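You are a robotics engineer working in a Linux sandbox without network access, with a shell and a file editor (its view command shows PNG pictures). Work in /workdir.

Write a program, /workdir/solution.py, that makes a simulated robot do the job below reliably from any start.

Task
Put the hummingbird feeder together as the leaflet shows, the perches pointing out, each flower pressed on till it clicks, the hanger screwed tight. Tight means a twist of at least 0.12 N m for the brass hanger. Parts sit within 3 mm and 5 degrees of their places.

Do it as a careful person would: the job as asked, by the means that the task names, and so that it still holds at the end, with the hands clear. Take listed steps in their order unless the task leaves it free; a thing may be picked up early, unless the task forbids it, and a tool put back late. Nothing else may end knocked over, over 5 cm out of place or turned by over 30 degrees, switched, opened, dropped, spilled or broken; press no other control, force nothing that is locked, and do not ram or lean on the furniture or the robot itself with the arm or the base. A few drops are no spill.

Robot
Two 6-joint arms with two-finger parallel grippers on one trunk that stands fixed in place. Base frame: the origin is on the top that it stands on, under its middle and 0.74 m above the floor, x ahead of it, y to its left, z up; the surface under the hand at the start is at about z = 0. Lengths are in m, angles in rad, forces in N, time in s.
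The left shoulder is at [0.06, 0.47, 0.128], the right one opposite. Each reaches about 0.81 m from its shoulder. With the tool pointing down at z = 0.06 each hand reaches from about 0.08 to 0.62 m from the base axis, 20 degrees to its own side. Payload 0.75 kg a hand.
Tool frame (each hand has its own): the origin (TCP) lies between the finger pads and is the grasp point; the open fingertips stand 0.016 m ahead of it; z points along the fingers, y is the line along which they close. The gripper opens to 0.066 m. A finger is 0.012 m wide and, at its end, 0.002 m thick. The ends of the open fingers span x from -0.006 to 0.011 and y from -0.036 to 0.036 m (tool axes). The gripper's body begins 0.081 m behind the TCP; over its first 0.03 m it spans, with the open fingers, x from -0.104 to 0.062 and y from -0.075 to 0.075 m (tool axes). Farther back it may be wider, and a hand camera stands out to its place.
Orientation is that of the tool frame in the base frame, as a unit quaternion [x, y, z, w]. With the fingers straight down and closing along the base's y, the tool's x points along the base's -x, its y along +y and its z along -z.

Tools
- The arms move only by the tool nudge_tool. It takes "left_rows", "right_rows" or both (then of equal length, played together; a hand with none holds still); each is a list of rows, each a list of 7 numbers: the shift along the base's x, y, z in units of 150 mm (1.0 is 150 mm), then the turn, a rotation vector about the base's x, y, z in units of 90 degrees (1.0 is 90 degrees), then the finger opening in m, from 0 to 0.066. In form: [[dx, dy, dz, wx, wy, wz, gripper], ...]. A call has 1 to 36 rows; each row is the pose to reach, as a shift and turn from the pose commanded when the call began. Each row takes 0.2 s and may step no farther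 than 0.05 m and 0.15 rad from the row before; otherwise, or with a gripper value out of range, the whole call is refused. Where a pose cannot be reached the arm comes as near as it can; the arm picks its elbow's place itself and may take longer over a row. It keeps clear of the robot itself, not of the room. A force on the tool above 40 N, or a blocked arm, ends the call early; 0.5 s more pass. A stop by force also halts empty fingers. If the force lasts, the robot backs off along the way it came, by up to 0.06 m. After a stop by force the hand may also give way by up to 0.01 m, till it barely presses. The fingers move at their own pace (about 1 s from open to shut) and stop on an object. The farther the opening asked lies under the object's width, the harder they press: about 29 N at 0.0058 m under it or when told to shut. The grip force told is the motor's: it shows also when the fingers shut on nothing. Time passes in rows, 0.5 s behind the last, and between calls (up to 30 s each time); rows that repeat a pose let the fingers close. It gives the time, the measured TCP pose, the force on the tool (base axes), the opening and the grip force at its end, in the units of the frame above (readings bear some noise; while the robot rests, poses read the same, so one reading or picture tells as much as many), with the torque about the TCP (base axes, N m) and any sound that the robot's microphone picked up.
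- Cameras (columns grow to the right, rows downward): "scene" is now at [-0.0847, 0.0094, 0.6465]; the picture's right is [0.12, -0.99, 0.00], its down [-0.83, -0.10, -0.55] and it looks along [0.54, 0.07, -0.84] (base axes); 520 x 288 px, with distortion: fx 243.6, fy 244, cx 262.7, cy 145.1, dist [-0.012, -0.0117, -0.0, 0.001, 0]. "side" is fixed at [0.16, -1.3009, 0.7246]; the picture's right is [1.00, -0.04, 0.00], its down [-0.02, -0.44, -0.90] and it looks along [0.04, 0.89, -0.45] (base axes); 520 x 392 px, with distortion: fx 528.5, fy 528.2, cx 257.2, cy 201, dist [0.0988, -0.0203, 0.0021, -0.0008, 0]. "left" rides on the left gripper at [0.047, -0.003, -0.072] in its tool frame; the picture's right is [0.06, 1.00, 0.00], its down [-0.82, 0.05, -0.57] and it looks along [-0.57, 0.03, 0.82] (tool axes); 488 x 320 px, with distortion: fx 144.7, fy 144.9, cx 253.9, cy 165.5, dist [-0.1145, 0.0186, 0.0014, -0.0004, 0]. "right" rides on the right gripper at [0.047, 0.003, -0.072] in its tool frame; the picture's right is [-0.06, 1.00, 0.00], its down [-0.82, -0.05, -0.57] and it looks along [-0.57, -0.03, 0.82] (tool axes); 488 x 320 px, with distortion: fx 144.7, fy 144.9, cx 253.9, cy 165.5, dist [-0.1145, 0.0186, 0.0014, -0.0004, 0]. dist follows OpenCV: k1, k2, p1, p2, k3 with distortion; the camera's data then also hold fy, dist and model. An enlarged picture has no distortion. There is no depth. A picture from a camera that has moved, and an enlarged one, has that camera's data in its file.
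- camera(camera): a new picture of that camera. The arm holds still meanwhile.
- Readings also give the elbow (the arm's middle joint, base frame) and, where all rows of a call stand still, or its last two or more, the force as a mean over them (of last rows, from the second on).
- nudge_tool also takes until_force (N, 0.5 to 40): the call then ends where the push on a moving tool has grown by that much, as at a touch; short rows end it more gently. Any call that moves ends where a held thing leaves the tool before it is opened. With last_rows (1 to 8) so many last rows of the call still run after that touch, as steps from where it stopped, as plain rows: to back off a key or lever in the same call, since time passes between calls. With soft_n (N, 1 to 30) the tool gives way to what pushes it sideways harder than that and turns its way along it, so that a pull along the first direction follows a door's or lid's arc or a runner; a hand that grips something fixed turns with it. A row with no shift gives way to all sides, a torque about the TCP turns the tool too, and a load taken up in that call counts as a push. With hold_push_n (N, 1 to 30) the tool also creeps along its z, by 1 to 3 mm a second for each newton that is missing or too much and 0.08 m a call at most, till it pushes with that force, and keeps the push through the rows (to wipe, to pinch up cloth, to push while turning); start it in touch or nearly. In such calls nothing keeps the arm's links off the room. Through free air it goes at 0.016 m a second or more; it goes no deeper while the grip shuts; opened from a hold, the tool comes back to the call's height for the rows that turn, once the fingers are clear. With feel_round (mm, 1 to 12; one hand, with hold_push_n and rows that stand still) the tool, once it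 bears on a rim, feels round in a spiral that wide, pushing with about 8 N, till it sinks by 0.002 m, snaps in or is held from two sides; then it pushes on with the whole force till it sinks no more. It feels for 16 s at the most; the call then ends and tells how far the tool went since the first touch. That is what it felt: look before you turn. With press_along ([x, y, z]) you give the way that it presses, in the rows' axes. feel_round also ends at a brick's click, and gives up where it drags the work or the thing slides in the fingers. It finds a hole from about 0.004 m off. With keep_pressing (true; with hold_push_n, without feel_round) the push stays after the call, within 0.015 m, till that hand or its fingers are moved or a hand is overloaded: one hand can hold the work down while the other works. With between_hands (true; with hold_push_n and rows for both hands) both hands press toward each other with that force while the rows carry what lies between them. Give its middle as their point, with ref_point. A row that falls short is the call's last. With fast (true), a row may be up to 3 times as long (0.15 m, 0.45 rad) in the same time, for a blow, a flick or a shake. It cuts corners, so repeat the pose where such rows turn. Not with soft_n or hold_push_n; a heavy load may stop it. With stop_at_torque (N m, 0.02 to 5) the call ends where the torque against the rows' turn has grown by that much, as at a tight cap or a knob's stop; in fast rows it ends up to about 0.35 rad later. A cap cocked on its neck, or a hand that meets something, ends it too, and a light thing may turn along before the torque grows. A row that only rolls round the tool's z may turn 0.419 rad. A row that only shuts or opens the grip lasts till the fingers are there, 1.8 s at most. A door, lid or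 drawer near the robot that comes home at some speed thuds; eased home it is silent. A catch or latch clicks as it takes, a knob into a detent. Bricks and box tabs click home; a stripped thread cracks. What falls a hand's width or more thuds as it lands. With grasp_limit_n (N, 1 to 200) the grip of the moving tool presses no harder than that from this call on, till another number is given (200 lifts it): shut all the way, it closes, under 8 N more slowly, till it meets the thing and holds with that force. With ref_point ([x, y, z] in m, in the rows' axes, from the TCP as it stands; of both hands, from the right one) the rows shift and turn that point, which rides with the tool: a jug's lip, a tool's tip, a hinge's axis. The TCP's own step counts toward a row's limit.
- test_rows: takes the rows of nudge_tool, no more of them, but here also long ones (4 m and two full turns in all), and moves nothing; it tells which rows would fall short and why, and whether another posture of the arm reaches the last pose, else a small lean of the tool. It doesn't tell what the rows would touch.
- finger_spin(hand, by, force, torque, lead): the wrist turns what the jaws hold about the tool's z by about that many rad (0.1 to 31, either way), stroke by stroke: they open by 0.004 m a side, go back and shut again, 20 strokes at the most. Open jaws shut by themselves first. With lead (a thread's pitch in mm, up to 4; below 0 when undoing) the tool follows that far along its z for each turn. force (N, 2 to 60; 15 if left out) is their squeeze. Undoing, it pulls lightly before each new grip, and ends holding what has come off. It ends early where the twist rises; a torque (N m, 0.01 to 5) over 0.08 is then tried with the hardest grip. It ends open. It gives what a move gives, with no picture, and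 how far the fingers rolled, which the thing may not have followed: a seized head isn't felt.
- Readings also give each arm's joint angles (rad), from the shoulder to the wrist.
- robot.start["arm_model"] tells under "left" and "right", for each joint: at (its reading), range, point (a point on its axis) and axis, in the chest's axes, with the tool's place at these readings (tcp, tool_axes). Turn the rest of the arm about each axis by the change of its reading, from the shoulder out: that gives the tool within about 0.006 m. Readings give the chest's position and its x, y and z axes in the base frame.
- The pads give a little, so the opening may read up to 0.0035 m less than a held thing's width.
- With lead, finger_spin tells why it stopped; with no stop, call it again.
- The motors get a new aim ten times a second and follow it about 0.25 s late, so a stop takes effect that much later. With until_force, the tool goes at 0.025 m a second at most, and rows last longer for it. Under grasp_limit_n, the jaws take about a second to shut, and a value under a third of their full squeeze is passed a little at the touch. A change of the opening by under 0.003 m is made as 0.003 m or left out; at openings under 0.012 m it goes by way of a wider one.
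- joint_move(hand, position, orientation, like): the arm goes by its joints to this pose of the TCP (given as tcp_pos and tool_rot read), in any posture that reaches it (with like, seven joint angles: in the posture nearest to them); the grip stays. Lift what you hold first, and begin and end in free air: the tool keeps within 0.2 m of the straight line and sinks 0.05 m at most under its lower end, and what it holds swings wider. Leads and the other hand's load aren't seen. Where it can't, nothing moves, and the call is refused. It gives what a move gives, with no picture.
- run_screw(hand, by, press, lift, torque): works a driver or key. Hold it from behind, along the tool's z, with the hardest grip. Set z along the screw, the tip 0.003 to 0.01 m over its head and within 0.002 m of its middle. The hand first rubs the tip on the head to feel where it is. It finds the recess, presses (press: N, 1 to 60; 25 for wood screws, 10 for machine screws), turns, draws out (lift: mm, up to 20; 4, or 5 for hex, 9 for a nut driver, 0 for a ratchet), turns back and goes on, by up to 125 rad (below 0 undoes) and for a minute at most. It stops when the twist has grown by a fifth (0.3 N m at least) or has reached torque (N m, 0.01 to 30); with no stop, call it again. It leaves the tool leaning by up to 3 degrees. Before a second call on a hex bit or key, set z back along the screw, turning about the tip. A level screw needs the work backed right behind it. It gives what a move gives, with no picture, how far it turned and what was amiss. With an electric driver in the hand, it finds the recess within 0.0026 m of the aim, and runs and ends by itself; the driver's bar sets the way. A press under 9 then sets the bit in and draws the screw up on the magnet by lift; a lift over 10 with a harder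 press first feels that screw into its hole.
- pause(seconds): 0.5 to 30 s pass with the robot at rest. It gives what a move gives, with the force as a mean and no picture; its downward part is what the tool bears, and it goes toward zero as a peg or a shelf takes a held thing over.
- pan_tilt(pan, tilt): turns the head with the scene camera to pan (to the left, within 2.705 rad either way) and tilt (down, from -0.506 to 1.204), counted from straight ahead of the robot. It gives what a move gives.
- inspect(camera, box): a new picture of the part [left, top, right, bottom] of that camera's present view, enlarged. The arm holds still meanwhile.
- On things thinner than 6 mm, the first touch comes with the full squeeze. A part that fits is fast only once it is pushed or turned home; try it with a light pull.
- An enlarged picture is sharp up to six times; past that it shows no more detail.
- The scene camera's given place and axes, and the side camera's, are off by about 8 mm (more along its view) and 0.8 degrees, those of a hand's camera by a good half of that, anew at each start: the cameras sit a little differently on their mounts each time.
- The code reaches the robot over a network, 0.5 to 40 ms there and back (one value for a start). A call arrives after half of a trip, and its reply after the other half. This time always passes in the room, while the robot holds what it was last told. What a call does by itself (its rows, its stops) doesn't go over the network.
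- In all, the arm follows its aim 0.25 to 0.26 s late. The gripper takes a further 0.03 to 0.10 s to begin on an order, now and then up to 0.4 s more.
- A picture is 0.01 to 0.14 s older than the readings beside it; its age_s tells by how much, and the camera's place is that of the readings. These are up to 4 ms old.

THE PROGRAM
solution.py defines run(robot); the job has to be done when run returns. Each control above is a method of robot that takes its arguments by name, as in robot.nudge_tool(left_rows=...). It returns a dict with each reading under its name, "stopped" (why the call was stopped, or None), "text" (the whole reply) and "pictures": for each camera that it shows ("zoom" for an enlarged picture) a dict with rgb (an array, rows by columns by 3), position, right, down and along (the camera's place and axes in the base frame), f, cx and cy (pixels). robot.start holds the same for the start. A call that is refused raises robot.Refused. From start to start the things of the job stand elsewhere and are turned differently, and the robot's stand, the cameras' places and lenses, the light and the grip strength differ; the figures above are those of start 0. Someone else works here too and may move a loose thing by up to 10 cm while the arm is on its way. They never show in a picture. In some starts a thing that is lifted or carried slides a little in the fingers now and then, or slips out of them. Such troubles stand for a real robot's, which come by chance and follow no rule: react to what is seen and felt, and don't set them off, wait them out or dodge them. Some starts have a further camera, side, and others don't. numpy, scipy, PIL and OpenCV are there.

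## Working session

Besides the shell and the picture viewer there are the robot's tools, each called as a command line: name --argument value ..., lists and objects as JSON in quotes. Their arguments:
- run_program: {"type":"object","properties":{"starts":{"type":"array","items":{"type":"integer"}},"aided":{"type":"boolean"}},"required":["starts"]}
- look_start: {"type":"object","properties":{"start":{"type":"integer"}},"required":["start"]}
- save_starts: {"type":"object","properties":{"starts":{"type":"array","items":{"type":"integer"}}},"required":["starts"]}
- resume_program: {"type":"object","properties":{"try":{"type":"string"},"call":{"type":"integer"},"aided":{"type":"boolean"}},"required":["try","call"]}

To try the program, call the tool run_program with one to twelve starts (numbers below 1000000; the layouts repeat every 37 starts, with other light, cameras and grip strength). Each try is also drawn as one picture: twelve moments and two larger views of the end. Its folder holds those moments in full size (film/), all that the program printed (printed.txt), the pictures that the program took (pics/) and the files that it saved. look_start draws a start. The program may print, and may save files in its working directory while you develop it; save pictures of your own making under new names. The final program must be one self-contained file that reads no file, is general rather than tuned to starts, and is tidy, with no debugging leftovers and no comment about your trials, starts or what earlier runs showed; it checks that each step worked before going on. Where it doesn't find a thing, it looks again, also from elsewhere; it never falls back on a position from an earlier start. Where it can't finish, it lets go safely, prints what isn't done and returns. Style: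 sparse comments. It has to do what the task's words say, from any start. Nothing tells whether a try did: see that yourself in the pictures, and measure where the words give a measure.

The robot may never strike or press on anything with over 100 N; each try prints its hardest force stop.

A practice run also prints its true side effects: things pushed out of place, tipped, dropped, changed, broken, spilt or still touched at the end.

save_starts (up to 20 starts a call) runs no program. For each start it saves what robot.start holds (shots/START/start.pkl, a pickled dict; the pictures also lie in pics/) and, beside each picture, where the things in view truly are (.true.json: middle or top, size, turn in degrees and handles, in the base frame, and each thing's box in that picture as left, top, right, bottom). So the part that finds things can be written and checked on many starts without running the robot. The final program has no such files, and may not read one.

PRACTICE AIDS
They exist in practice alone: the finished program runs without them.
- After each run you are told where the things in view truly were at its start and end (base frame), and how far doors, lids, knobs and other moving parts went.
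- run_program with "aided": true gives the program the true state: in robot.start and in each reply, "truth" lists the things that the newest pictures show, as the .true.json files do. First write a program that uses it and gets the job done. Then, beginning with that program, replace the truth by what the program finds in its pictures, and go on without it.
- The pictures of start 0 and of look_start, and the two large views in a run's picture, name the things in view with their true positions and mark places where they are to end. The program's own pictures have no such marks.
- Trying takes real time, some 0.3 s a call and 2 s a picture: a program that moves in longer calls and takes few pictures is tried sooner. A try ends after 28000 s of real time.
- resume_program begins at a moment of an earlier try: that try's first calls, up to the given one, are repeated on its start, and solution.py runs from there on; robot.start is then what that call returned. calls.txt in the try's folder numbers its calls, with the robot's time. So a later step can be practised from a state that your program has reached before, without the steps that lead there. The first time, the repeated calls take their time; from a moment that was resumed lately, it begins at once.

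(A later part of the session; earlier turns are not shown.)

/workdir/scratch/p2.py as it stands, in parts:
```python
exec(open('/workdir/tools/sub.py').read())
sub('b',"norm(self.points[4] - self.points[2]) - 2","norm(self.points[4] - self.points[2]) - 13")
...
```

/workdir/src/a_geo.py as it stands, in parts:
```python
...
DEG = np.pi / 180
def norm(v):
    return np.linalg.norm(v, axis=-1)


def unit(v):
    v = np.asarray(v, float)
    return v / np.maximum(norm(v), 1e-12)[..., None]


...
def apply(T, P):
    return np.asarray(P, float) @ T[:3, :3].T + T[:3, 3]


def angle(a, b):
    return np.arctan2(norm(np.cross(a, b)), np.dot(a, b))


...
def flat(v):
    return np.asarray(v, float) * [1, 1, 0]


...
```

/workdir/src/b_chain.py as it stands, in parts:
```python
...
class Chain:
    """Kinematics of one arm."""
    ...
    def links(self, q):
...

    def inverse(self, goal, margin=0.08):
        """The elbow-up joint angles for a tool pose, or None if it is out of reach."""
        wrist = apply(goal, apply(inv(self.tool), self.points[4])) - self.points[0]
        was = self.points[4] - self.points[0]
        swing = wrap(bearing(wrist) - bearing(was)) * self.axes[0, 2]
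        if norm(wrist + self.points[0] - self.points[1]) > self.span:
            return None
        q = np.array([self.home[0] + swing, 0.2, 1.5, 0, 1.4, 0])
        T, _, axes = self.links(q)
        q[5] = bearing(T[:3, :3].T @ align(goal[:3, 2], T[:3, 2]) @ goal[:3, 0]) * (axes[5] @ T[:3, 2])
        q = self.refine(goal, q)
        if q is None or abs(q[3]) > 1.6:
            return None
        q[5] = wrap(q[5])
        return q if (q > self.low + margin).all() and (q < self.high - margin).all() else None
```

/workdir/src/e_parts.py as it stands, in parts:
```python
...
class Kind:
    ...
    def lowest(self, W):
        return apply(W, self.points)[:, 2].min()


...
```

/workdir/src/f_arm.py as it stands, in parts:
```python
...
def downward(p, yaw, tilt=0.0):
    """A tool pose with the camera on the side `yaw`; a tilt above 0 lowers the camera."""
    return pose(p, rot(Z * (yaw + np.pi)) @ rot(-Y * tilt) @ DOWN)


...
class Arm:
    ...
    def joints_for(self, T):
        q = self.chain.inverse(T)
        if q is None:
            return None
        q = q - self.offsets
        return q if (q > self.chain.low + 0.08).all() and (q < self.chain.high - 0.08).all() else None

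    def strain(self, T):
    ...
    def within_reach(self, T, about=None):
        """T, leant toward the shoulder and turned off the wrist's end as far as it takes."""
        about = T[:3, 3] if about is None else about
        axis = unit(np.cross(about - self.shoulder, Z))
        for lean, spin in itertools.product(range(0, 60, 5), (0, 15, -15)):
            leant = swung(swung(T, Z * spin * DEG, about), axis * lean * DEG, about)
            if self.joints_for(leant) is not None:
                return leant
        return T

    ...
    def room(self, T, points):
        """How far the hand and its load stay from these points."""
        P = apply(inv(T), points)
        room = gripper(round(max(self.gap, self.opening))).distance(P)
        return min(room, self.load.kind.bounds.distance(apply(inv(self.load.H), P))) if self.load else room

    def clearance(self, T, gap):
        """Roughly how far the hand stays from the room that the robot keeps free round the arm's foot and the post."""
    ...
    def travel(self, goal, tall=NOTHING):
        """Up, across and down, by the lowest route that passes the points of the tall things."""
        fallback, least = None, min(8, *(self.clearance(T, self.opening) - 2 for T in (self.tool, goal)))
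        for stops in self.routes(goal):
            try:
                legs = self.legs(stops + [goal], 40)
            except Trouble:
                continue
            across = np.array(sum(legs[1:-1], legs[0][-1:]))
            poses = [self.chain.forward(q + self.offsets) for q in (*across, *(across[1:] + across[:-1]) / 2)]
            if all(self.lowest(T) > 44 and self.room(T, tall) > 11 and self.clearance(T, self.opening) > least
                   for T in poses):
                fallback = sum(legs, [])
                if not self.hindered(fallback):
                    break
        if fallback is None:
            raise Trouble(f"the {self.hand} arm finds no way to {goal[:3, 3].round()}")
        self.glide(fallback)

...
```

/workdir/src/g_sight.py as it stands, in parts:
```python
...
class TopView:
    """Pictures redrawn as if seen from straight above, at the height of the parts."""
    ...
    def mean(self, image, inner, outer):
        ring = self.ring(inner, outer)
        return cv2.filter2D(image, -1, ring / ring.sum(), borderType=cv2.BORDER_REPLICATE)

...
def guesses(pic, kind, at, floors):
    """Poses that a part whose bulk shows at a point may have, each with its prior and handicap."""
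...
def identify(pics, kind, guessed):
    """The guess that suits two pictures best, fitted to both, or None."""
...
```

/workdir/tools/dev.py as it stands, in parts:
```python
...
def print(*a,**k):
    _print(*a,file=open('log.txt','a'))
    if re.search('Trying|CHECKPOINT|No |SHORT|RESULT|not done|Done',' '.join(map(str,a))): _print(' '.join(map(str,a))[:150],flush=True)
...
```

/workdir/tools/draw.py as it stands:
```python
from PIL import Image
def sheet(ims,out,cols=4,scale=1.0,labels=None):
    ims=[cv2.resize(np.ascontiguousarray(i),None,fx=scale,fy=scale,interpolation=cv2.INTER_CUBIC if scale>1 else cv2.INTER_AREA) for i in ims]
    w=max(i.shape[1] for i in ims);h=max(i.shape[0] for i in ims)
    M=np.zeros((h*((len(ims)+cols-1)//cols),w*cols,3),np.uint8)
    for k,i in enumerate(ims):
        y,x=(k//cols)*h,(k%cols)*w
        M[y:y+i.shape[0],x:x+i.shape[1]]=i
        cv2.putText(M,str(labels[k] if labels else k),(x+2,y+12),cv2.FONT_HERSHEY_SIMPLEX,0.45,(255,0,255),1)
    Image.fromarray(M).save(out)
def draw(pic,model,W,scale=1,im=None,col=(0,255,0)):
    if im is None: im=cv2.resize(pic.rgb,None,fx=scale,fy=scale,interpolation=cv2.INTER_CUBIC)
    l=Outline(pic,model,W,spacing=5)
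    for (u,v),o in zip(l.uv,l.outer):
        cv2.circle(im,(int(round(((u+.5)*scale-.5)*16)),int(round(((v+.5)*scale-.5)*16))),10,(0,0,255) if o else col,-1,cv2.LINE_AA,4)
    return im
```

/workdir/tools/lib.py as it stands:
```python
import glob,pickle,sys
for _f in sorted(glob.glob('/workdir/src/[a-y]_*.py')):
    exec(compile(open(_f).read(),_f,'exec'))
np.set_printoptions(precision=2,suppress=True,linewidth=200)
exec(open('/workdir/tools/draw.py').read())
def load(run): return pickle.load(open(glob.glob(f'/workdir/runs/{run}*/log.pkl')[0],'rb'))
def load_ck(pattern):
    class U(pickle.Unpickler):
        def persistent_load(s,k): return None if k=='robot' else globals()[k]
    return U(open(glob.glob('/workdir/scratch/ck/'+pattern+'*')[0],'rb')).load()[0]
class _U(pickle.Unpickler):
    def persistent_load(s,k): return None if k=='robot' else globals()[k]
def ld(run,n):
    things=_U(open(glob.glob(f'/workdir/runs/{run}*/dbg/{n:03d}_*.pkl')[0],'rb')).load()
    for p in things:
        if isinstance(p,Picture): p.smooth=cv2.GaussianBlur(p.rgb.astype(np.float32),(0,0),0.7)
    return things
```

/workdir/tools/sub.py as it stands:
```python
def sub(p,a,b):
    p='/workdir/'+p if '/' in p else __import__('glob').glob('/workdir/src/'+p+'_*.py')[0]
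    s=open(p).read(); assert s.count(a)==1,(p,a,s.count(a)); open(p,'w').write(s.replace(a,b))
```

run_program --starts '[1,3,9,10,11,15,17,18]' --aided true

```text
start 1: the program ran to its end; ended at 136 s after 136 calls; force stops 0; side effects: none; picture: runs/025_start1/film.png
truly, at the start (base frame, m): nectar basin middle [0.256, 0.094, 0.047], turned 124.0 degrees; feeder perch middle [0.16, 0.312, 0.017], turned -167.0 degrees; feeder perch middle [0.193, 0.383, 0.018], turned 90.0 degrees; feeder perch middle [0.268, 0.293, 0.018], turned 90.0 degrees; feeder perch middle [0.273, 0.449, 0.018], turned 161.0 degrees; basin gasket middle [0.391, 0.314, 0.015], turned -90.0 degrees; feeder cover middle [0.386, -0.254, 0.027], turned 172.0 degrees; bee guard middle [0.463, -0.132, 0.023], turned 164.0 degrees; bee guard middle [0.236, -0.107, 0.023], turned 102.0 degrees; bee guard middle [0.271, -0.137, 0.023], turned 82.0 degrees; bee guard middle [0.396, -0.023, 0.013], turned -23.0 degrees; ant moat middle [0.355, 0.432, 0.023], turned -90.0 degrees; feeder flower middle [0.096, -0.017, 0.011], turned 113.0 degrees; feeder flower middle [0.136, -0.059, 0.014], turned -108.0 degrees; feeder flower middle [0.248, -0.29, 0.014], turned 7.0 degrees; feeder flower middle [0.114, -0.248, 0.011], turned 178.0 degrees
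truly, at the end (base frame, m): nectar basin middle [0.256, 0.094, 0.047], turned 124.0 degrees; feeder perch middle [0.16, 0.312, 0.017], turned -167.0 degrees; feeder perch middle [0.193, 0.383, 0.018], turned 90.0 degrees; feeder perch middle [0.268, 0.293, 0.018], turned 90.0 degrees; feeder perch middle [0.273, 0.449, 0.018], turned 161.0 degrees; basin gasket middle [0.391, 0.314, 0.015], turned -90.0 degrees; feeder cover middle [0.386, -0.254, 0.027], turned 172.0 degrees; bee guard middle [0.463, -0.132, 0.023], turned 164.0 degrees; bee guard middle [0.236, -0.107, 0.023], turned 102.0 degrees; bee guard middle [0.271, -0.137, 0.023], turned 82.0 degrees; bee guard middle [0.396, -0.023, 0.013], turned -23.0 degrees; ant moat middle [0.355, 0.432, 0.023], turned -90.0 degrees; feeder flower middle [0.096, -0.017, 0.011], turned 113.0 degrees; feeder flower middle [0.136, -0.059, 0.014], turned -108.0 degrees; feeder flower middle [0.248, -0.29, 0.014], turned 7.0 degrees; feeder flower middle [0.114, -0.248, 0.011], turned 178.0 degrees

start 3: the program ran to its end; ended at 164 s after 154 calls; force stops 0; side effects: none; picture: runs/025_start3/film.png
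truly, at the start (base frame, m): nectar basin middle [0.25, 0.0, 0.047], turned -47.0 degrees; feeder perch middle [0.193, 0.193, 0.018], turned 90.0 degrees; feeder perch middle [0.193, 0.265, 0.018], turned 102.0 degrees; feeder perch middle [0.276, 0.209, 0.018], turned 54.0 degrees; feeder perch middle [0.158, 0.348, 0.016], turned -179.0 degrees; basin gasket middle [0.391, 0.214, 0.015], turned -90.0 degrees; feeder cover middle [0.38, -0.25, 0.027], turned -90.0 degrees; bee guard middle [0.336, -0.132, 0.013], turned -81.0 degrees; bee guard middle [0.238, -0.186, 0.023], turned -6.0 degrees; bee guard middle [0.387, -0.348, 0.023], turned 30.0 degrees; bee guard middle [0.285, -0.296, 0.023], turned 92.0 degrees; ant moat middle [0.349, 0.349, 0.023], turned 12.0 degrees; feeder flower middle [0.119, -0.198, 0.011], turned 95.0 degrees; feeder flower middle [0.197, -0.159, 0.021], turned 80.0 degrees; feeder flower middle [0.187, -0.329, 0.021], turned 127.0 degrees; feeder flower middle [0.17, -0.387, 0.011], turned -99.0 degrees
truly, at the end (base frame, m): nectar basin middle [0.163, -0.01, 0.047], turned -47.0 degrees; feeder perch middle [0.193, 0.193, 0.018], turned 90.0 degrees; feeder perch middle [0.193, 0.265, 0.018], turned 102.0 degrees; feeder perch middle [0.276, 0.209, 0.018], turned 54.0 degrees; feeder perch middle [0.158, 0.348, 0.016], turned -179.0 degrees; basin gasket middle [0.391, 0.214, 0.015], turned -90.0 degrees; feeder cover middle [0.38, -0.25, 0.027], turned -90.0 degrees; bee guard middle [0.336, -0.132, 0.013], turned -81.0 degrees; bee guard middle [0.238, -0.186, 0.023], turned -6.0 degrees; bee guard middle [0.387, -0.348, 0.023], turned 30.0 degrees; bee guard middle [0.285, -0.296, 0.023], turned 92.0 degrees; ant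 moat middle [0.349, 0.349, 0.023], turned 12.0 degrees; feeder flower middle [0.119, -0.198, 0.011], turned 95.0 degrees; feeder flower middle [0.197, -0.159, 0.021], turned 80.0 degrees; feeder flower middle [0.187, -0.329, 0.021], turned 127.0 degrees; feeder flower middle [0.17, -0.387, 0.011], turned -99.0 degrees
Trying again: the views of the right hand do not agree

start 9: the program ran to its end; ended at 140 s after 128 calls; force stops 0; side effects: none; picture: runs/025_start9/film.png
truly, at the start (base frame, m): nectar basin middle [0.349, 0.12, 0.047], turned -139.0 degrees; feeder perch middle [0.193, 0.293, 0.018], turned 90.0 degrees; feeder perch middle [0.191, 0.406, 0.018], turned 170.0 degrees; feeder perch middle [0.267, 0.296, 0.018], turned -81.0 degrees; feeder perch middle [0.468, 0.436, 0.017], turned -55.0 degrees; basin gasket middle [0.391, 0.314, 0.015], turned -90.0 degrees; feeder cover middle [0.38, -0.15, 0.027], turned -90.0 degrees; bee guard middle [0.311, -0.255, 0.023], turned -162.0 degrees; bee guard middle [0.261, -0.091, 0.023], turned 39.0 degrees; bee guard middle [0.4, -0.052, 0.023], turned 142.0 degrees; bee guard middle [0.265, -0.225, 0.024], turned -90.0 degrees; ant moat middle [0.355, 0.432, 0.023], turned -90.0 degrees; feeder flower middle [0.122, -0.084, 0.011], turned -18.0 degrees; feeder flower middle [0.197, 0.05, 0.011], turned 38.0 degrees; feeder flower middle [0.144, -0.261, 0.011], turned 33.0 degrees; feeder flower middle [0.223, -0.143, 0.021], turned -33.0 degrees
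truly, at the end (base frame, m): nectar basin middle [0.349, 0.12, 0.047], turned -139.0 degrees; feeder perch middle [0.193, 0.293, 0.018], turned 90.0 degrees; feeder perch middle [0.191, 0.406, 0.018], turned 170.0 degrees; feeder perch middle [0.267, 0.296, 0.018], turned -81.0 degrees; feeder perch middle [0.468, 0.436, 0.017], turned -55.0 degrees; basin gasket middle [0.391, 0.314, 0.015], turned -90.0 degrees; feeder cover middle [0.38, -0.15, 0.027], turned -90.0 degrees; bee guard middle [0.311, -0.255, 0.023], turned -162.0 degrees; bee guard middle [0.261, -0.091, 0.023], turned 39.0 degrees; bee guard middle [0.4, -0.052, 0.023], turned 142.0 degrees; bee guard middle [0.265, -0.225, 0.024], turned -90.0 degrees; ant moat middle [0.355, 0.432, 0.023], turned -90.0 degrees; feeder flower middle [0.122, -0.084, 0.011], turned -18.0 degrees; feeder flower middle [0.197, 0.05, 0.011], turned 38.0 degrees; feeder flower middle [0.144, -0.261, 0.011], turned 33.0 degrees; feeder flower middle [0.223, -0.143, 0.021], turned -33.0 degrees

start 10: the program ran to its end; ended at 168 s after 153 calls; force stops 0; side effects: none; picture: runs/025_start10/film.png
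truly, at the start (base frame, m): nectar basin middle [0.279, 0.02, 0.047], turned -95.0 degrees; feeder perch middle [0.176, 0.26, 0.018], turned 142.0 degrees; feeder perch middle [0.193, 0.333, 0.018], turned 90.0 degrees; feeder perch middle [0.25, 0.278, 0.018], turned 88.0 degrees; feeder perch middle [0.259, 0.367, 0.018], turned -108.0 degrees; basin gasket middle [0.391, 0.264, 0.015], turned -90.0 degrees; feeder cover middle [0.374, -0.206, 0.027], turned -89.0 degrees; bee guard middle [0.381, -0.105, 0.023], turned -81.0 degrees; bee guard middle [0.423, -0.076, 0.013], turned 17.0 degrees; bee guard middle [0.318, -0.303, 0.023], turned 14.0 degrees; bee guard middle [0.345, -0.081, 0.007], turned 1.0 degrees; ant moat middle [0.355, 0.382, 0.023], turned -90.0 degrees; feeder flower middle [0.138, -0.179, 0.014], turned 147.0 degrees; feeder flower middle [0.15, -0.024, 0.011], turned -14.0 degrees; feeder flower middle [0.116, -0.271, 0.011], turned 38.0 degrees; feeder flower middle [0.212, -0.243, 0.021], turned -79.0 degrees
truly, at the end (base frame, m): nectar basin middle [0.342, 0.046, 0.047], turned -95.0 degrees; feeder perch middle [0.176, 0.26, 0.018], turned 142.0 degrees; feeder perch middle [0.193, 0.333, 0.018], turned 90.0 degrees; feeder perch middle [0.25, 0.278, 0.018], turned 88.0 degrees; feeder perch middle [0.259, 0.367, 0.018], turned -108.0 degrees; basin gasket middle [0.391, 0.264, 0.015], turned -90.0 degrees; feeder cover middle [0.374, -0.206, 0.027], turned -89.0 degrees; bee guard middle [0.381, -0.105, 0.023], turned -81.0 degrees; bee guard middle [0.423, -0.076, 0.013], turned 17.0 degrees; bee guard middle [0.318, -0.303, 0.023], turned 14.0 degrees; bee guard middle [0.345, -0.081, 0.007], turned 1.0 degrees; ant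 moat middle [0.355, 0.382, 0.023], turned -90.0 degrees; feeder flower middle [0.138, -0.179, 0.014], turned 147.0 degrees; feeder flower middle [0.15, -0.024, 0.011], turned -14.0 degrees; feeder flower middle [0.116, -0.271, 0.011], turned 38.0 degrees; feeder flower middle [0.212, -0.243, 0.021], turned -79.0 degrees
Trying again: the views of the left hand do not agree

start 11: the program ran to its end; ended at 135 s after 133 calls; force stops 0; side effects: none; picture: runs/025_start11/film.png
truly, at the start (base frame, m): nectar basin middle [0.312, 0.002, 0.047], turned 175.0 degrees; feeder perch middle [0.171, 0.189, 0.018], turned -151.0 degrees; feeder perch middle [0.21, 0.354, 0.018], turned 12.0 degrees; feeder perch middle [0.268, 0.193, 0.018], turned 90.0 degrees; feeder perch middle [0.228, 0.275, 0.018], turned 179.0 degrees; basin gasket middle [0.391, 0.214, 0.015], turned -90.0 degrees; feeder cover middle [0.38, -0.25, 0.027], turned -90.0 degrees; bee guard middle [0.24, -0.161, 0.023], turned 110.0 degrees; bee guard middle [0.257, -0.127, 0.013], turned 134.0 degrees; bee guard middle [0.307, -0.35, 0.023], turned 72.0 degrees; bee guard middle [0.336, -0.108, 0.013], turned 146.0 degrees; ant moat middle [0.283, 0.354, 0.023], turned -84.0 degrees; feeder flower middle [0.125, -0.186, 0.011], turned 160.0 degrees; feeder flower middle [0.101, -0.122, 0.011], turned -71.0 degrees; feeder flower middle [0.173, -0.273, 0.021], turned -104.0 degrees; feeder flower middle [0.105, -0.26, 0.011], turned 92.0 degrees
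truly, at the end (base frame, m): nectar basin middle [0.312, 0.002, 0.047], turned 175.0 degrees; feeder perch middle [0.171, 0.189, 0.018], turned -151.0 degrees; feeder perch middle [0.21, 0.354, 0.018], turned 12.0 degrees; feeder perch middle [0.268, 0.193, 0.018], turned 90.0 degrees; feeder perch middle [0.228, 0.275, 0.018], turned 179.0 degrees; basin gasket middle [0.391, 0.214, 0.015], turned -90.0 degrees; feeder cover middle [0.38, -0.25, 0.027], turned -90.0 degrees; bee guard middle [0.24, -0.161, 0.023], turned 110.0 degrees; bee guard middle [0.257, -0.127, 0.013], turned 134.0 degrees; bee guard middle [0.307, -0.35, 0.023], turned 72.0 degrees; bee guard middle [0.336, -0.108, 0.013], turned 146.0 degrees; ant moat middle [0.283, 0.354, 0.023], turned -84.0 degrees; feeder flower middle [0.125, -0.186, 0.011], turned 160.0 degrees; feeder flower middle [0.101, -0.122, 0.011], turned -71.0 degrees; feeder flower middle [0.173, -0.273, 0.021], turned -104.0 degrees; feeder flower middle [0.105, -0.26, 0.011], turned 92.0 degrees
[  85    89]    SHORT stopped in row 7 (le wanted [  98.  -123.2  268.1    4.1  119.2   -9.9] q [ 100.8 -115.   264.3    3.7  120.1   -8.9] slack 273
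Trying the left arm was stopped: stopped in row 7 (left hand): the arm was blocked (upper arm on something outside); the commanded pose is now the mea

start 15: the program ran to its end; ended at 141 s after 132 calls; force stops 0; side effects: none; picture: runs/025_start15/film.png
truly, at the start (base frame, m): nectar basin middle [0.24, 0.069, 0.047], turned 97.0 degrees; feeder perch middle [0.165, 0.279, 0.018], turned 140.0 degrees; feeder perch middle [0.158, 0.352, 0.015], turned 71.0 degrees; feeder perch middle [0.24, 0.271, 0.018], turned 13.0 degrees; feeder perch middle [0.38, 0.376, 0.018], turned 77.0 degrees; basin gasket middle [0.391, 0.264, 0.015], turned -90.0 degrees; feeder cover middle [0.38, -0.2, 0.027], turned -90.0 degrees; bee guard middle [0.362, -0.302, 0.023], turned -110.0 degrees; bee guard middle [0.282, -0.142, 0.023], turned 144.0 degrees; bee guard middle [0.477, -0.212, 0.013], turned 101.0 degrees; bee guard middle [0.315, -0.301, 0.023], turned -157.0 degrees; ant moat middle [0.282, 0.402, 0.023], turned -24.0 degrees; feeder flower middle [0.186, -0.057, 0.011], turned -124.0 degrees; feeder flower middle [0.191, -0.126, 0.021], turned -110.0 degrees; feeder flower middle [0.145, -0.305, 0.014], turned 111.0 degrees; feeder flower middle [0.127, -0.206, 0.011], turned 54.0 degrees
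truly, at the end (base frame, m): nectar basin middle [0.24, 0.069, 0.047], turned 97.0 degrees; feeder perch middle [0.165, 0.279, 0.018], turned 140.0 degrees; feeder perch middle [0.158, 0.352, 0.015], turned 71.0 degrees; feeder perch middle [0.24, 0.271, 0.018], turned 13.0 degrees; feeder perch middle [0.38, 0.376, 0.018], turned 77.0 degrees; basin gasket middle [0.391, 0.264, 0.015], turned -90.0 degrees; feeder cover middle [0.38, -0.2, 0.027], turned -90.0 degrees; bee guard middle [0.362, -0.302, 0.023], turned -110.0 degrees; bee guard middle [0.282, -0.142, 0.023], turned 144.0 degrees; bee guard middle [0.477, -0.212, 0.013], turned 101.0 degrees; bee guard middle [0.315, -0.301, 0.023], turned -157.0 degrees; ant moat middle [0.282, 0.402, 0.023], turned -24.0 degrees; feeder flower middle [0.186, -0.057, 0.011], turned -124.0 degrees; feeder flower middle [0.191, -0.126, 0.021], turned -110.0 degrees; feeder flower middle [0.145, -0.305, 0.014], turned 111.0 degrees; feeder flower middle [0.127, -0.206, 0.011], turned 54.0 degrees

start 17: the program ran to its end; ended at 142 s after 133 calls; force stops 0; side effects: none; picture: runs/025_start17/film.png
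truly, at the start (base frame, m): nectar basin middle [0.244, 0.008, 0.047], turned 85.0 degrees; feeder perch middle [0.151, 0.188, 0.014], turned -134.0 degrees; feeder perch middle [0.275, 0.258, 0.018], turned -104.0 degrees; feeder perch middle [0.194, 0.355, 0.018], turned 97.0 degrees; feeder perch middle [0.258, 0.126, 0.012], turned -170.0 degrees; basin gasket middle [0.391, 0.214, 0.015], turned -90.0 degrees; feeder cover middle [0.45, -0.309, 0.025], turned -179.0 degrees; bee guard middle [0.408, -0.194, 0.023], turned -4.0 degrees; bee guard middle [0.294, -0.428, 0.006], turned -127.0 degrees; bee guard middle [0.398, -0.126, 0.013], turned 145.0 degrees; bee guard middle [0.275, -0.124, 0.006], turned -178.0 degrees; ant moat middle [0.387, 0.332, 0.023], turned 154.0 degrees; feeder flower middle [0.161, -0.127, 0.014], turned -158.0 degrees; feeder flower middle [0.229, -0.111, 0.011], turned -32.0 degrees; feeder flower middle [0.135, -0.246, 0.011], turned 0.0 degrees; feeder flower middle [0.134, -0.341, 0.014], turned 94.0 degrees
truly, at the end (base frame, m): nectar basin middle [0.244, 0.008, 0.047], turned 85.0 degrees; feeder perch middle [0.151, 0.188, 0.014], turned -134.0 degrees; feeder perch middle [0.275, 0.258, 0.018], turned -104.0 degrees; feeder perch middle [0.194, 0.355, 0.018], turned 97.0 degrees; feeder perch middle [0.258, 0.126, 0.012], turned -170.0 degrees; basin gasket middle [0.391, 0.214, 0.015], turned -90.0 degrees; feeder cover middle [0.45, -0.309, 0.025], turned -179.0 degrees; bee guard middle [0.408, -0.194, 0.023], turned -4.0 degrees; bee guard middle [0.294, -0.428, 0.006], turned -127.0 degrees; bee guard middle [0.398, -0.126, 0.013], turned 145.0 degrees; bee guard middle [0.275, -0.124, 0.006], turned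 -178.0 degrees; ant moat middle [0.387, 0.332, 0.023], turned 154.0 degrees; feeder flower middle [0.161, -0.127, 0.014], turned -158.0 degrees; feeder flower middle [0.229, -0.111, 0.011], turned -32.0 degrees; feeder flower middle [0.135, -0.246, 0.011], turned 0.0 degrees; feeder flower middle [0.134, -0.341, 0.014], turned 94.0 degrees

start 18: the program ran to its end; ended at 136 s after 129 calls; force stops 0; side effects: none; picture: runs/025_start18/film.png
truly, at the start (base frame, m): nectar basin middle [0.312, 0.044, 0.047], turned 42.0 degrees; feeder perch middle [0.193, 0.243, 0.018], turned 90.0 degrees; feeder perch middle [0.157, 0.354, 0.015], turned -164.0 degrees; feeder perch middle [0.268, 0.243, 0.018], turned 90.0 degrees; feeder perch middle [0.268, 0.333, 0.018], turned 90.0 degrees; basin gasket middle [0.391, 0.264, 0.015], turned -90.0 degrees; feeder cover middle [0.442, -0.275, 0.025], turned 26.0 degrees; bee guard middle [0.28, -0.075, 0.006], turned 79.0 degrees; bee guard middle [0.386, -0.129, 0.023], turned -72.0 degrees; bee guard middle [0.327, -0.083, 0.013], turned -57.0 degrees; bee guard middle [0.384, -0.098, 0.023], turned 82.0 degrees; ant moat middle [0.355, 0.382, 0.023], turned -90.0 degrees; feeder flower middle [0.167, -0.03, 0.011], turned 95.0 degrees; feeder flower middle [0.131, -0.122, 0.011], turned -94.0 degrees; feeder flower middle [0.135, -0.265, 0.011], turned 112.0 degrees; feeder flower middle [0.197, -0.193, 0.021], turned -62.0 degrees
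truly, at the end (base frame, m): nectar basin middle [0.312, 0.044, 0.047], turned 42.0 degrees; feeder perch middle [0.193, 0.243, 0.018], turned 90.0 degrees; feeder perch middle [0.157, 0.354, 0.015], turned -164.0 degrees; feeder perch middle [0.268, 0.243, 0.018], turned 90.0 degrees; feeder perch middle [0.268, 0.333, 0.018], turned 90.0 degrees; basin gasket middle [0.391, 0.264, 0.015], turned -90.0 degrees; feeder cover middle [0.442, -0.275, 0.025], turned 26.0 degrees; bee guard middle [0.28, -0.075, 0.006], turned 79.0 degrees; bee guard middle [0.386, -0.129, 0.023], turned -72.0 degrees; bee guard middle [0.327, -0.083, 0.013], turned -57.0 degrees; bee guard middle [0.384, -0.098, 0.023], turned 82.0 degrees; ant moat middle [0.355, 0.382, 0.023], turned -90.0 degrees; feeder flower middle [0.167, -0.03, 0.011], turned 95.0 degrees; feeder flower middle [0.131, -0.122, 0.011], turned -94.0 degrees; feeder flower middle [0.135, -0.265, 0.011], turned 112.0 degrees; feeder flower middle [0.197, -0.193, 0.021], turned -62.0 degrees
```

```bash
cd /workdir; grep -B6 -A3 SHORT runs/025_start11/log.txt | cut -c1-200; cat > scratch/t15.py <<'EOF'
exec(open('/workdir/tools/lib.py').read())
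st=pickle.load(open('/workdir/shots/11/start.pkl','rb'))
c=Chain(st,'left'); q=np.array([100.8,-115.,264.3,3.7,120.1,-8.9])/100
T,p,a=c.links(q); print(T[:3,3],angle(T[:3,2],-Z)/DEG); print(p)
for r in (130,160,200,250):
    print(r,[ (None if (q:=c.inverse(downward([60+r*.6,470-r*.8,z],2.2,t*DEG))) is None else round(q[1],2)) for z in (20,100,160) for t in (-30,0,28,45)])
from PIL import Image
ims=[np.array(Image.open(f'/workdir/shots/{s}/pics/000_scene.png').convert('RGB')) for s in (11,0,1,2,3,4)]+[np.array(Image.open(f'/workdir/shots/{s}/pics/000_side.png').convert('RGB'))[:288] for s in range(20) if glob.glob(f'/workdir/shots/{s}/pics/000_side.png')][:3]
sheet(ims,'/workdir/scratch/a.png',3,0.8)
EOF
python3 scratch/t15.py
```

```text
[  55    65] calibrated left [-0.9  0.1 -0.1  3.1  0.7 -5.9] [309.7  -0.7   0. ] tilt 0@0 yaw 40 misfits [4.4 1.8 1.2 1.4 0.8 1.  0.9] mount [-3.5  0.4  1.8  0.1  0.1 -0.3]
[  61    70]   feeder #19 score 0.99/0.63 share 1.00 [310.9  -1.    1.4] tilt 1@88 yaw 40
[  61    70] survey #20
[  85    89]    >> nudge_tool the left upper arm leant on something, up to 61 N
[  85    89]    >> nudge_tool hardest press of base, trunk or arm so far: 59 N
[  85    89]    >> nudge_tool stopped in row 7 (left hand): the arm was blocked (upper arm on something outside); the commanded pose is now the measured one
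[  85    89]    SHORT stopped in row 7 (le wanted [  98.  -123.2  268.1    4.1  119.2   -9.9] q [ 100.8 -115.   264.3    3.7  120.1   -8.9] slack 273
Trying the left arm was stopped: stopped in row 7 (left hand): the arm was blocked (upper arm on something outside); the commanded pose is now the measured one
[  87    92]    >> nudge_tool hardest press of base, trunk or arm so far: 59 N
[  89    94]    >> nudge_tool hardest press of base, trunk or arm so far: 59 N
[126.91 351.04 148.48] 25.787428759018848
[[ 60.1  469.9   80.1 ]
 [ 60.1  469.9  128.1 ]
 [-72.99 681.01 304.96]
 [ 33.41 512.37 320.5 ]
 [ 86.56 428.05 328.33]
 [107.66 387.69 234.02]]
130 [np.float64(-0.04), np.float64(-0.51), None, None, np.float64(-0.27), np.float64(-0.73), np.float64(-1.24), None, np.float64(-0.37), np.float64(-0.78), np.float64(-1.21), None]
160 [np.float64(0.04), np.float64(-0.38), np.float64(-0.78), None, np.float64(-0.17), np.float64(-0.6), np.float64(-1.04), np.float64(-1.36), np.float64(-0.27), np.float64(-0.66), np.float64(-1.07), np.float64(-1.34)]
200 [np.float64(0.14), np.float64(-0.23), np.float64(-0.51), None, np.float64(-0.05), np.float64(-0.44), np.float64(-0.81), np.float64(-1.03), np.float64(-0.14), np.float64(-0.51), np.float64(-0.88), np.float64(-1.1)]
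250 [np.float64(0.26), np.float64(-0.07), np.float64(-0.29), np.float64(-0.25), np.float64(0.1), np.float64(-0.26), np.float64(-0.57), np.float64(-0.7), np.float64(0.02), np.float64(-0.33), np.float64(-0.66), np.float64(-0.84)]
```

View /workdir/scratch/a.png

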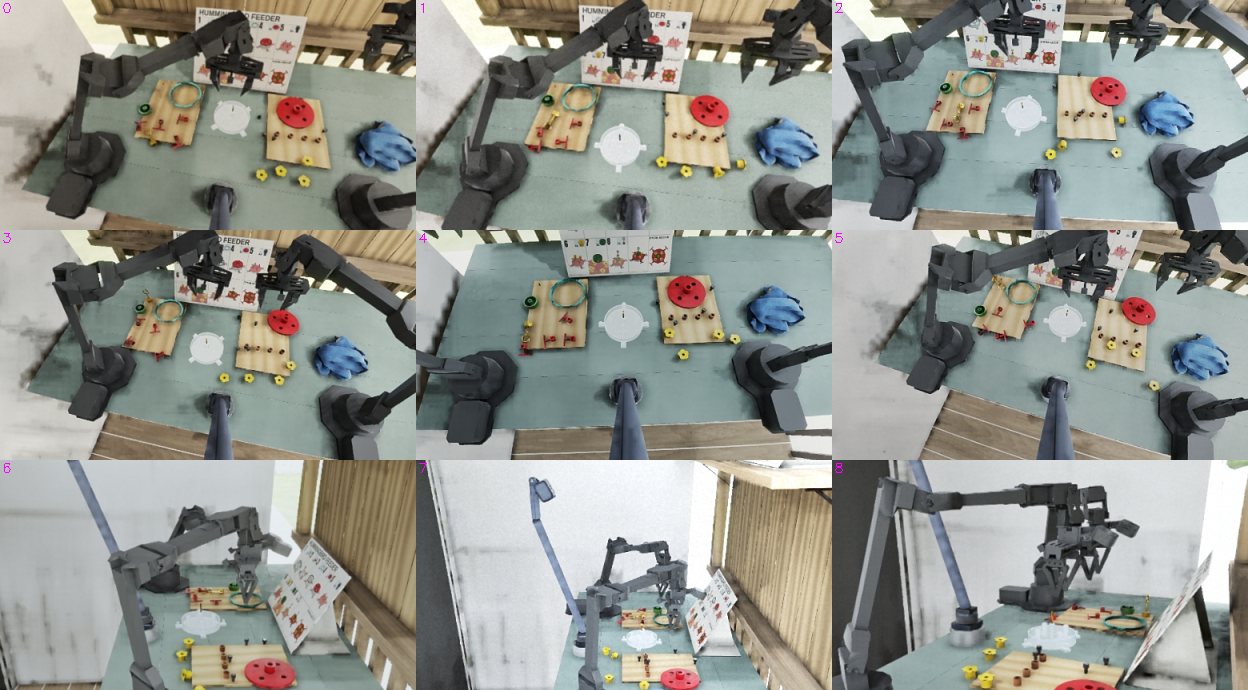

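```bash
cd /workdir
cat > scratch/p3.py <<'EOF'
exec(open('/workdir/tools/sub.py').read())
sub('b',"        return q if (q > self.low + margin).all() and (q < self.high - margin).all() else None\n","        return q if self.allows(q) else None\n")
sub('b',"    def inverse(self, goal, margin=0.08):",'''    def allows(self, q):
        """Whether the joints are off their ends and the elbow keeps over the table, away from the walls."""
        elbow = self.links(q)[1][2]
        return (q > self.low + 0.08).all() and (q < self.high - 0.08).all() and abs(elbow[1]) < 632 and elbow[0] > -170

    def inverse(self, goal):''')
sub('f','''        if q is None:
            return None
        q = q - self.offsets
        return q if (q > self.chain.low + 0.08).all() and (q < self.chain.high - 0.08).all() else None
''','''        return q - self.offsets if q is not None and self.chain.allows(q - self.offsets) else None
''')
sub('f','''"""T, leant toward the shoulder and turned off the wrist's end as far as it takes."""''','''"""T, leant toward the middle of the arm's range and turned off the wrist's end as far as it takes."""''')
sub('f',"axis = unit(np.cross(about - self.shoulder, Z))","axis = unit(np.cross(about - self.shoulder, Z)) * np.sign(norm(flat(about) - self.shoulder) - 330)")
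sub('f','''            if all(self.lowest(T) > 44 and self.room(T, tall) > 11 and self.clearance(T, self.opening) > least
                   for T in poses):
''','''            if all(map(self.chain.allows, across[1:-1])) and all(
                    self.lowest(T) > 44 and self.room(T, tall) > 11 and self.clearance(T, self.opening) > least
                    for T in poses):
''')
EOF
python3 scratch/p3.py
cat > scratch/bench.py <<'EOF'
exec(open('/workdir/tools/lib.py').read())
import time,os,multiprocessing as mp
cv2.setNumThreads(1)
CEN={'perch':(13.5,0,8),'bee guard':(0,0,12.5),'flower':(0,0,11),'ant moat':(0,0,12.5),'hanger':(0,0,30)}
def one(f):
    run=f.split('/')[3]; n=int(os.path.basename(f)[:3]); pic,other,kind,at,t,basin=ld(run+'/',n) if 0 else _U(open(f,'rb')).load()
    if sys.argv[1] not in kind.name and sys.argv[1]!='all': return
    for p in (pic,other): p.smooth=cv2.GaussianBlur(p.rgb.astype(np.float32),(0,0),0.7)
    t0=time.process_time(); reach=kind.radius+45
    spots=TopView([pic],at-reach-20,at+reach+20).spots(kind)
    fit=None
    if spots:
        spot=sorted(spots[:3],key=lambda s:norm(s-at))[0]
        g=guesses(pic,kind,spot,(5,)); fit=identify([pic,other],kind,g) if g else None
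    dt=time.process_time()-t0
    if fit is None: s='NONE'; bad=True; d=None
    else:
        tilt=angle(fit.W[:3,2],Z)/DEG; d=apply(fit.W,CEN[kind.name])-np.array(t['centre'])*1000 if t else np.zeros(3)
        dtilt=tilt-t['tilt'] if t else 0
        bad=norm(d[:2])>7 or abs(d[2])>4.5 or abs(dtilt)>5 or fit.score<0.78
        s='score %.2f/%.2f d %s dtilt %.0f tilt %.0f low %.1f'%(fit.score,fit.inner,d,dtilt,tilt,kind.lowest(fit.W))
    ims=[draw(p,kind.model,fit.W) if fit else p.rgb for p in (pic,other)]
    return run[4:],n,kind.name,bad,s,dt,ims,d,(t or {}).get('tilt'),fit and fit.score
fs=sorted(glob.glob('/workdir/runs/025_*/dbg/*_data.pkl'))
with mp.Pool(2) as P: R=[r for r in P.map(one,fs,1) if r]
ims=[];lab=[]
for r in R:
    if r[3] or (len(sys.argv)>2): print(*r[:3],r[4],'true tilt',r[8],'%.1fs'%r[5]); ims+=r[6]; lab+=['%s %d'%r[:2]]*2
for k in CEN:
    D=np.array([r[7] for r in R if r[2]==k and not r[3]])
    if len(D): print(k,len(D),'/',sum(r[2]==k for r in R),'mean',D.mean(0),'sd',D.std(0),'time %.1f'%np.mean([r[5] for r in R if r[2]==k]),'score %.2f'%np.mean([r[9] for r in R if r[2]==k and not r[3]]))
if ims: sheet(ims[:24],'/workdir/scratch/a.png',6,0.6,lab)
EOF
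OMP_NUM_THREADS=1 python3 scratch/bench.py all
```

```text
start1 21 perch score 0.68/0.18 d [-11.78   7.27  12.5 ] dtilt 80 tilt 80 low 9.5 true tilt 0 1.5s
start1 24 hanger score 0.78/0.53 d [0. 0. 0.] dtilt 0 tilt 99 low 10.2 true tilt None 1.4s
start1 25 perch score 0.86/0.73 d [0.73 3.18 1.33] dtilt 7 tilt 32 low -0.2 true tilt 25 1.5s
start10 34 perch score 0.92/0.92 d [-7.03 -0.3   0.43] dtilt 1 tilt 1 low 10.2 true tilt 0 1.8s
start10 37 bee guard score 0.89/0.84 d [4.02 6.47 2.55] dtilt 1 tilt 1 low 3.0 true tilt 0 0.5s
start10 38 bee guard NONE true tilt 78 0.3s
start10 39 bee guard score 0.98/0.90 d [4.19 5.85 4.05] dtilt 0 tilt 0 low 14.5 true tilt 0 0.6s
start10 41 flower score 0.97/0.49 d [6.76 3.78 2.87] dtilt 0 tilt 0 low 12.9 true tilt 0 1.0s
start10 42 flower score 0.98/0.41 d [7.26 3.21 4.01] dtilt 0 tilt 0 low 3.9 true tilt 0 0.9s
start10 43 bee guard score 0.89/0.74 d [5.83 3.99 5.79] dtilt 1 tilt 1 low 16.2 true tilt 0 0.6s
start11 21 perch score 0.67/0.44 d [1.49 0.54 7.86] dtilt 28 tilt 28 low 8.5 true tilt 0 1.4s
start11 24 perch NONE true tilt 0 1.3s
start11 33 bee guard score 0.98/0.81 d [-6.34 -4.53  2.19] dtilt 1 tilt 1 low 12.6 true tilt 0 0.6s
start15 24 perch score 0.99/0.86 d [-4.84 77.49 -2.15] dtilt 33 tilt 33 low 1.0 true tilt 0 1.6s
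start15 29 flower NONE true tilt 0 0.4s
start15 34 hanger NONE true tilt None 1.0s
start17 21 perch NONE true tilt 0 1.4s
start17 22 ant moat score 0.96/0.97 d [11.29  1.4  -0.04] dtilt 0 tilt 0 low 10.4 true tilt 0 0.8s
start17 24 perch NONE true tilt 0 1.2s
start17 25 perch NONE true tilt 21 1.3s
start17 26 perch NONE true tilt 16 1.5s
start17 28 bee guard NONE true tilt 78 0.6s
start17 34 bee guard score 0.73/0.82 d [ 1.12  2.12 -3.41] dtilt 3 tilt 81 low -4.3 true tilt 78 0.5s
start18 26 perch NONE true tilt 0 1.5s
start18 28 bee guard NONE true tilt 78 0.4s
start18 29 bee guard NONE true tilt 0 0.4s
start18 30 bee guard score 0.89/0.85 d [-0.65  7.89  2.52] dtilt 2 tilt 2 low 12.9 true tilt 0 0.6s
start18 32 bee guard score 0.98/0.75 d [0.18 7.77 1.77] dtilt 2 tilt 2 low 12.2 true tilt 0 0.6s
start3 30 perch score 0.84/0.49 d [-6.72  4.3   3.02] dtilt 18 tilt 46 low -0.2 true tilt 28 1.6s
start3 32 perch score 0.97/0.91 d [ -0.7  -67.46  -0.67] dtilt 0 tilt 0 low 9.3 true tilt 0 1.4s
start3 35 bee guard score 0.69/0.68 d [ 1.49 -6.32  7.48] dtilt 2 tilt 2 low 7.9 true tilt 0 0.5s
start3 37 bee guard score 0.77/0.69 d [ 3.06 -1.78 15.01] dtilt 178 tilt 178 low 25.6 true tilt 0 0.6s
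start3 41 bee guard score 0.96/0.76 d [ 2.11 -3.06  4.65] dtilt 1 tilt 1 low 15.1 true tilt 0 0.6s
start9 32 bee guard score 0.74/0.53 d [-5.1  -3.52 16.27] dtilt 175 tilt 175 low 27.5 true tilt 0 0.7s
perch 19 / 32 mean [-1.21  1.78  0.18] sd [2.94 2.47 0.79] time 1.5 score 0.94
bee guard 17 / 32 mean [-0.66 -2.2   1.45] sd [3.01 1.72 1.17] time 0.6 score 0.93
flower 29 / 32 mean [-0.06  0.17  2.14] sd [3.05 2.16 0.84] time 0.9 score 0.97
ant moat 7 / 8 mean [-1.43  1.67 -0.66] sd [3.22 2.84 1.04] time 0.7 score 0.94
hanger 5 / 7 mean [0. 0. 0.] sd [0. 0. 0.] time 1.3 score 0.88
```

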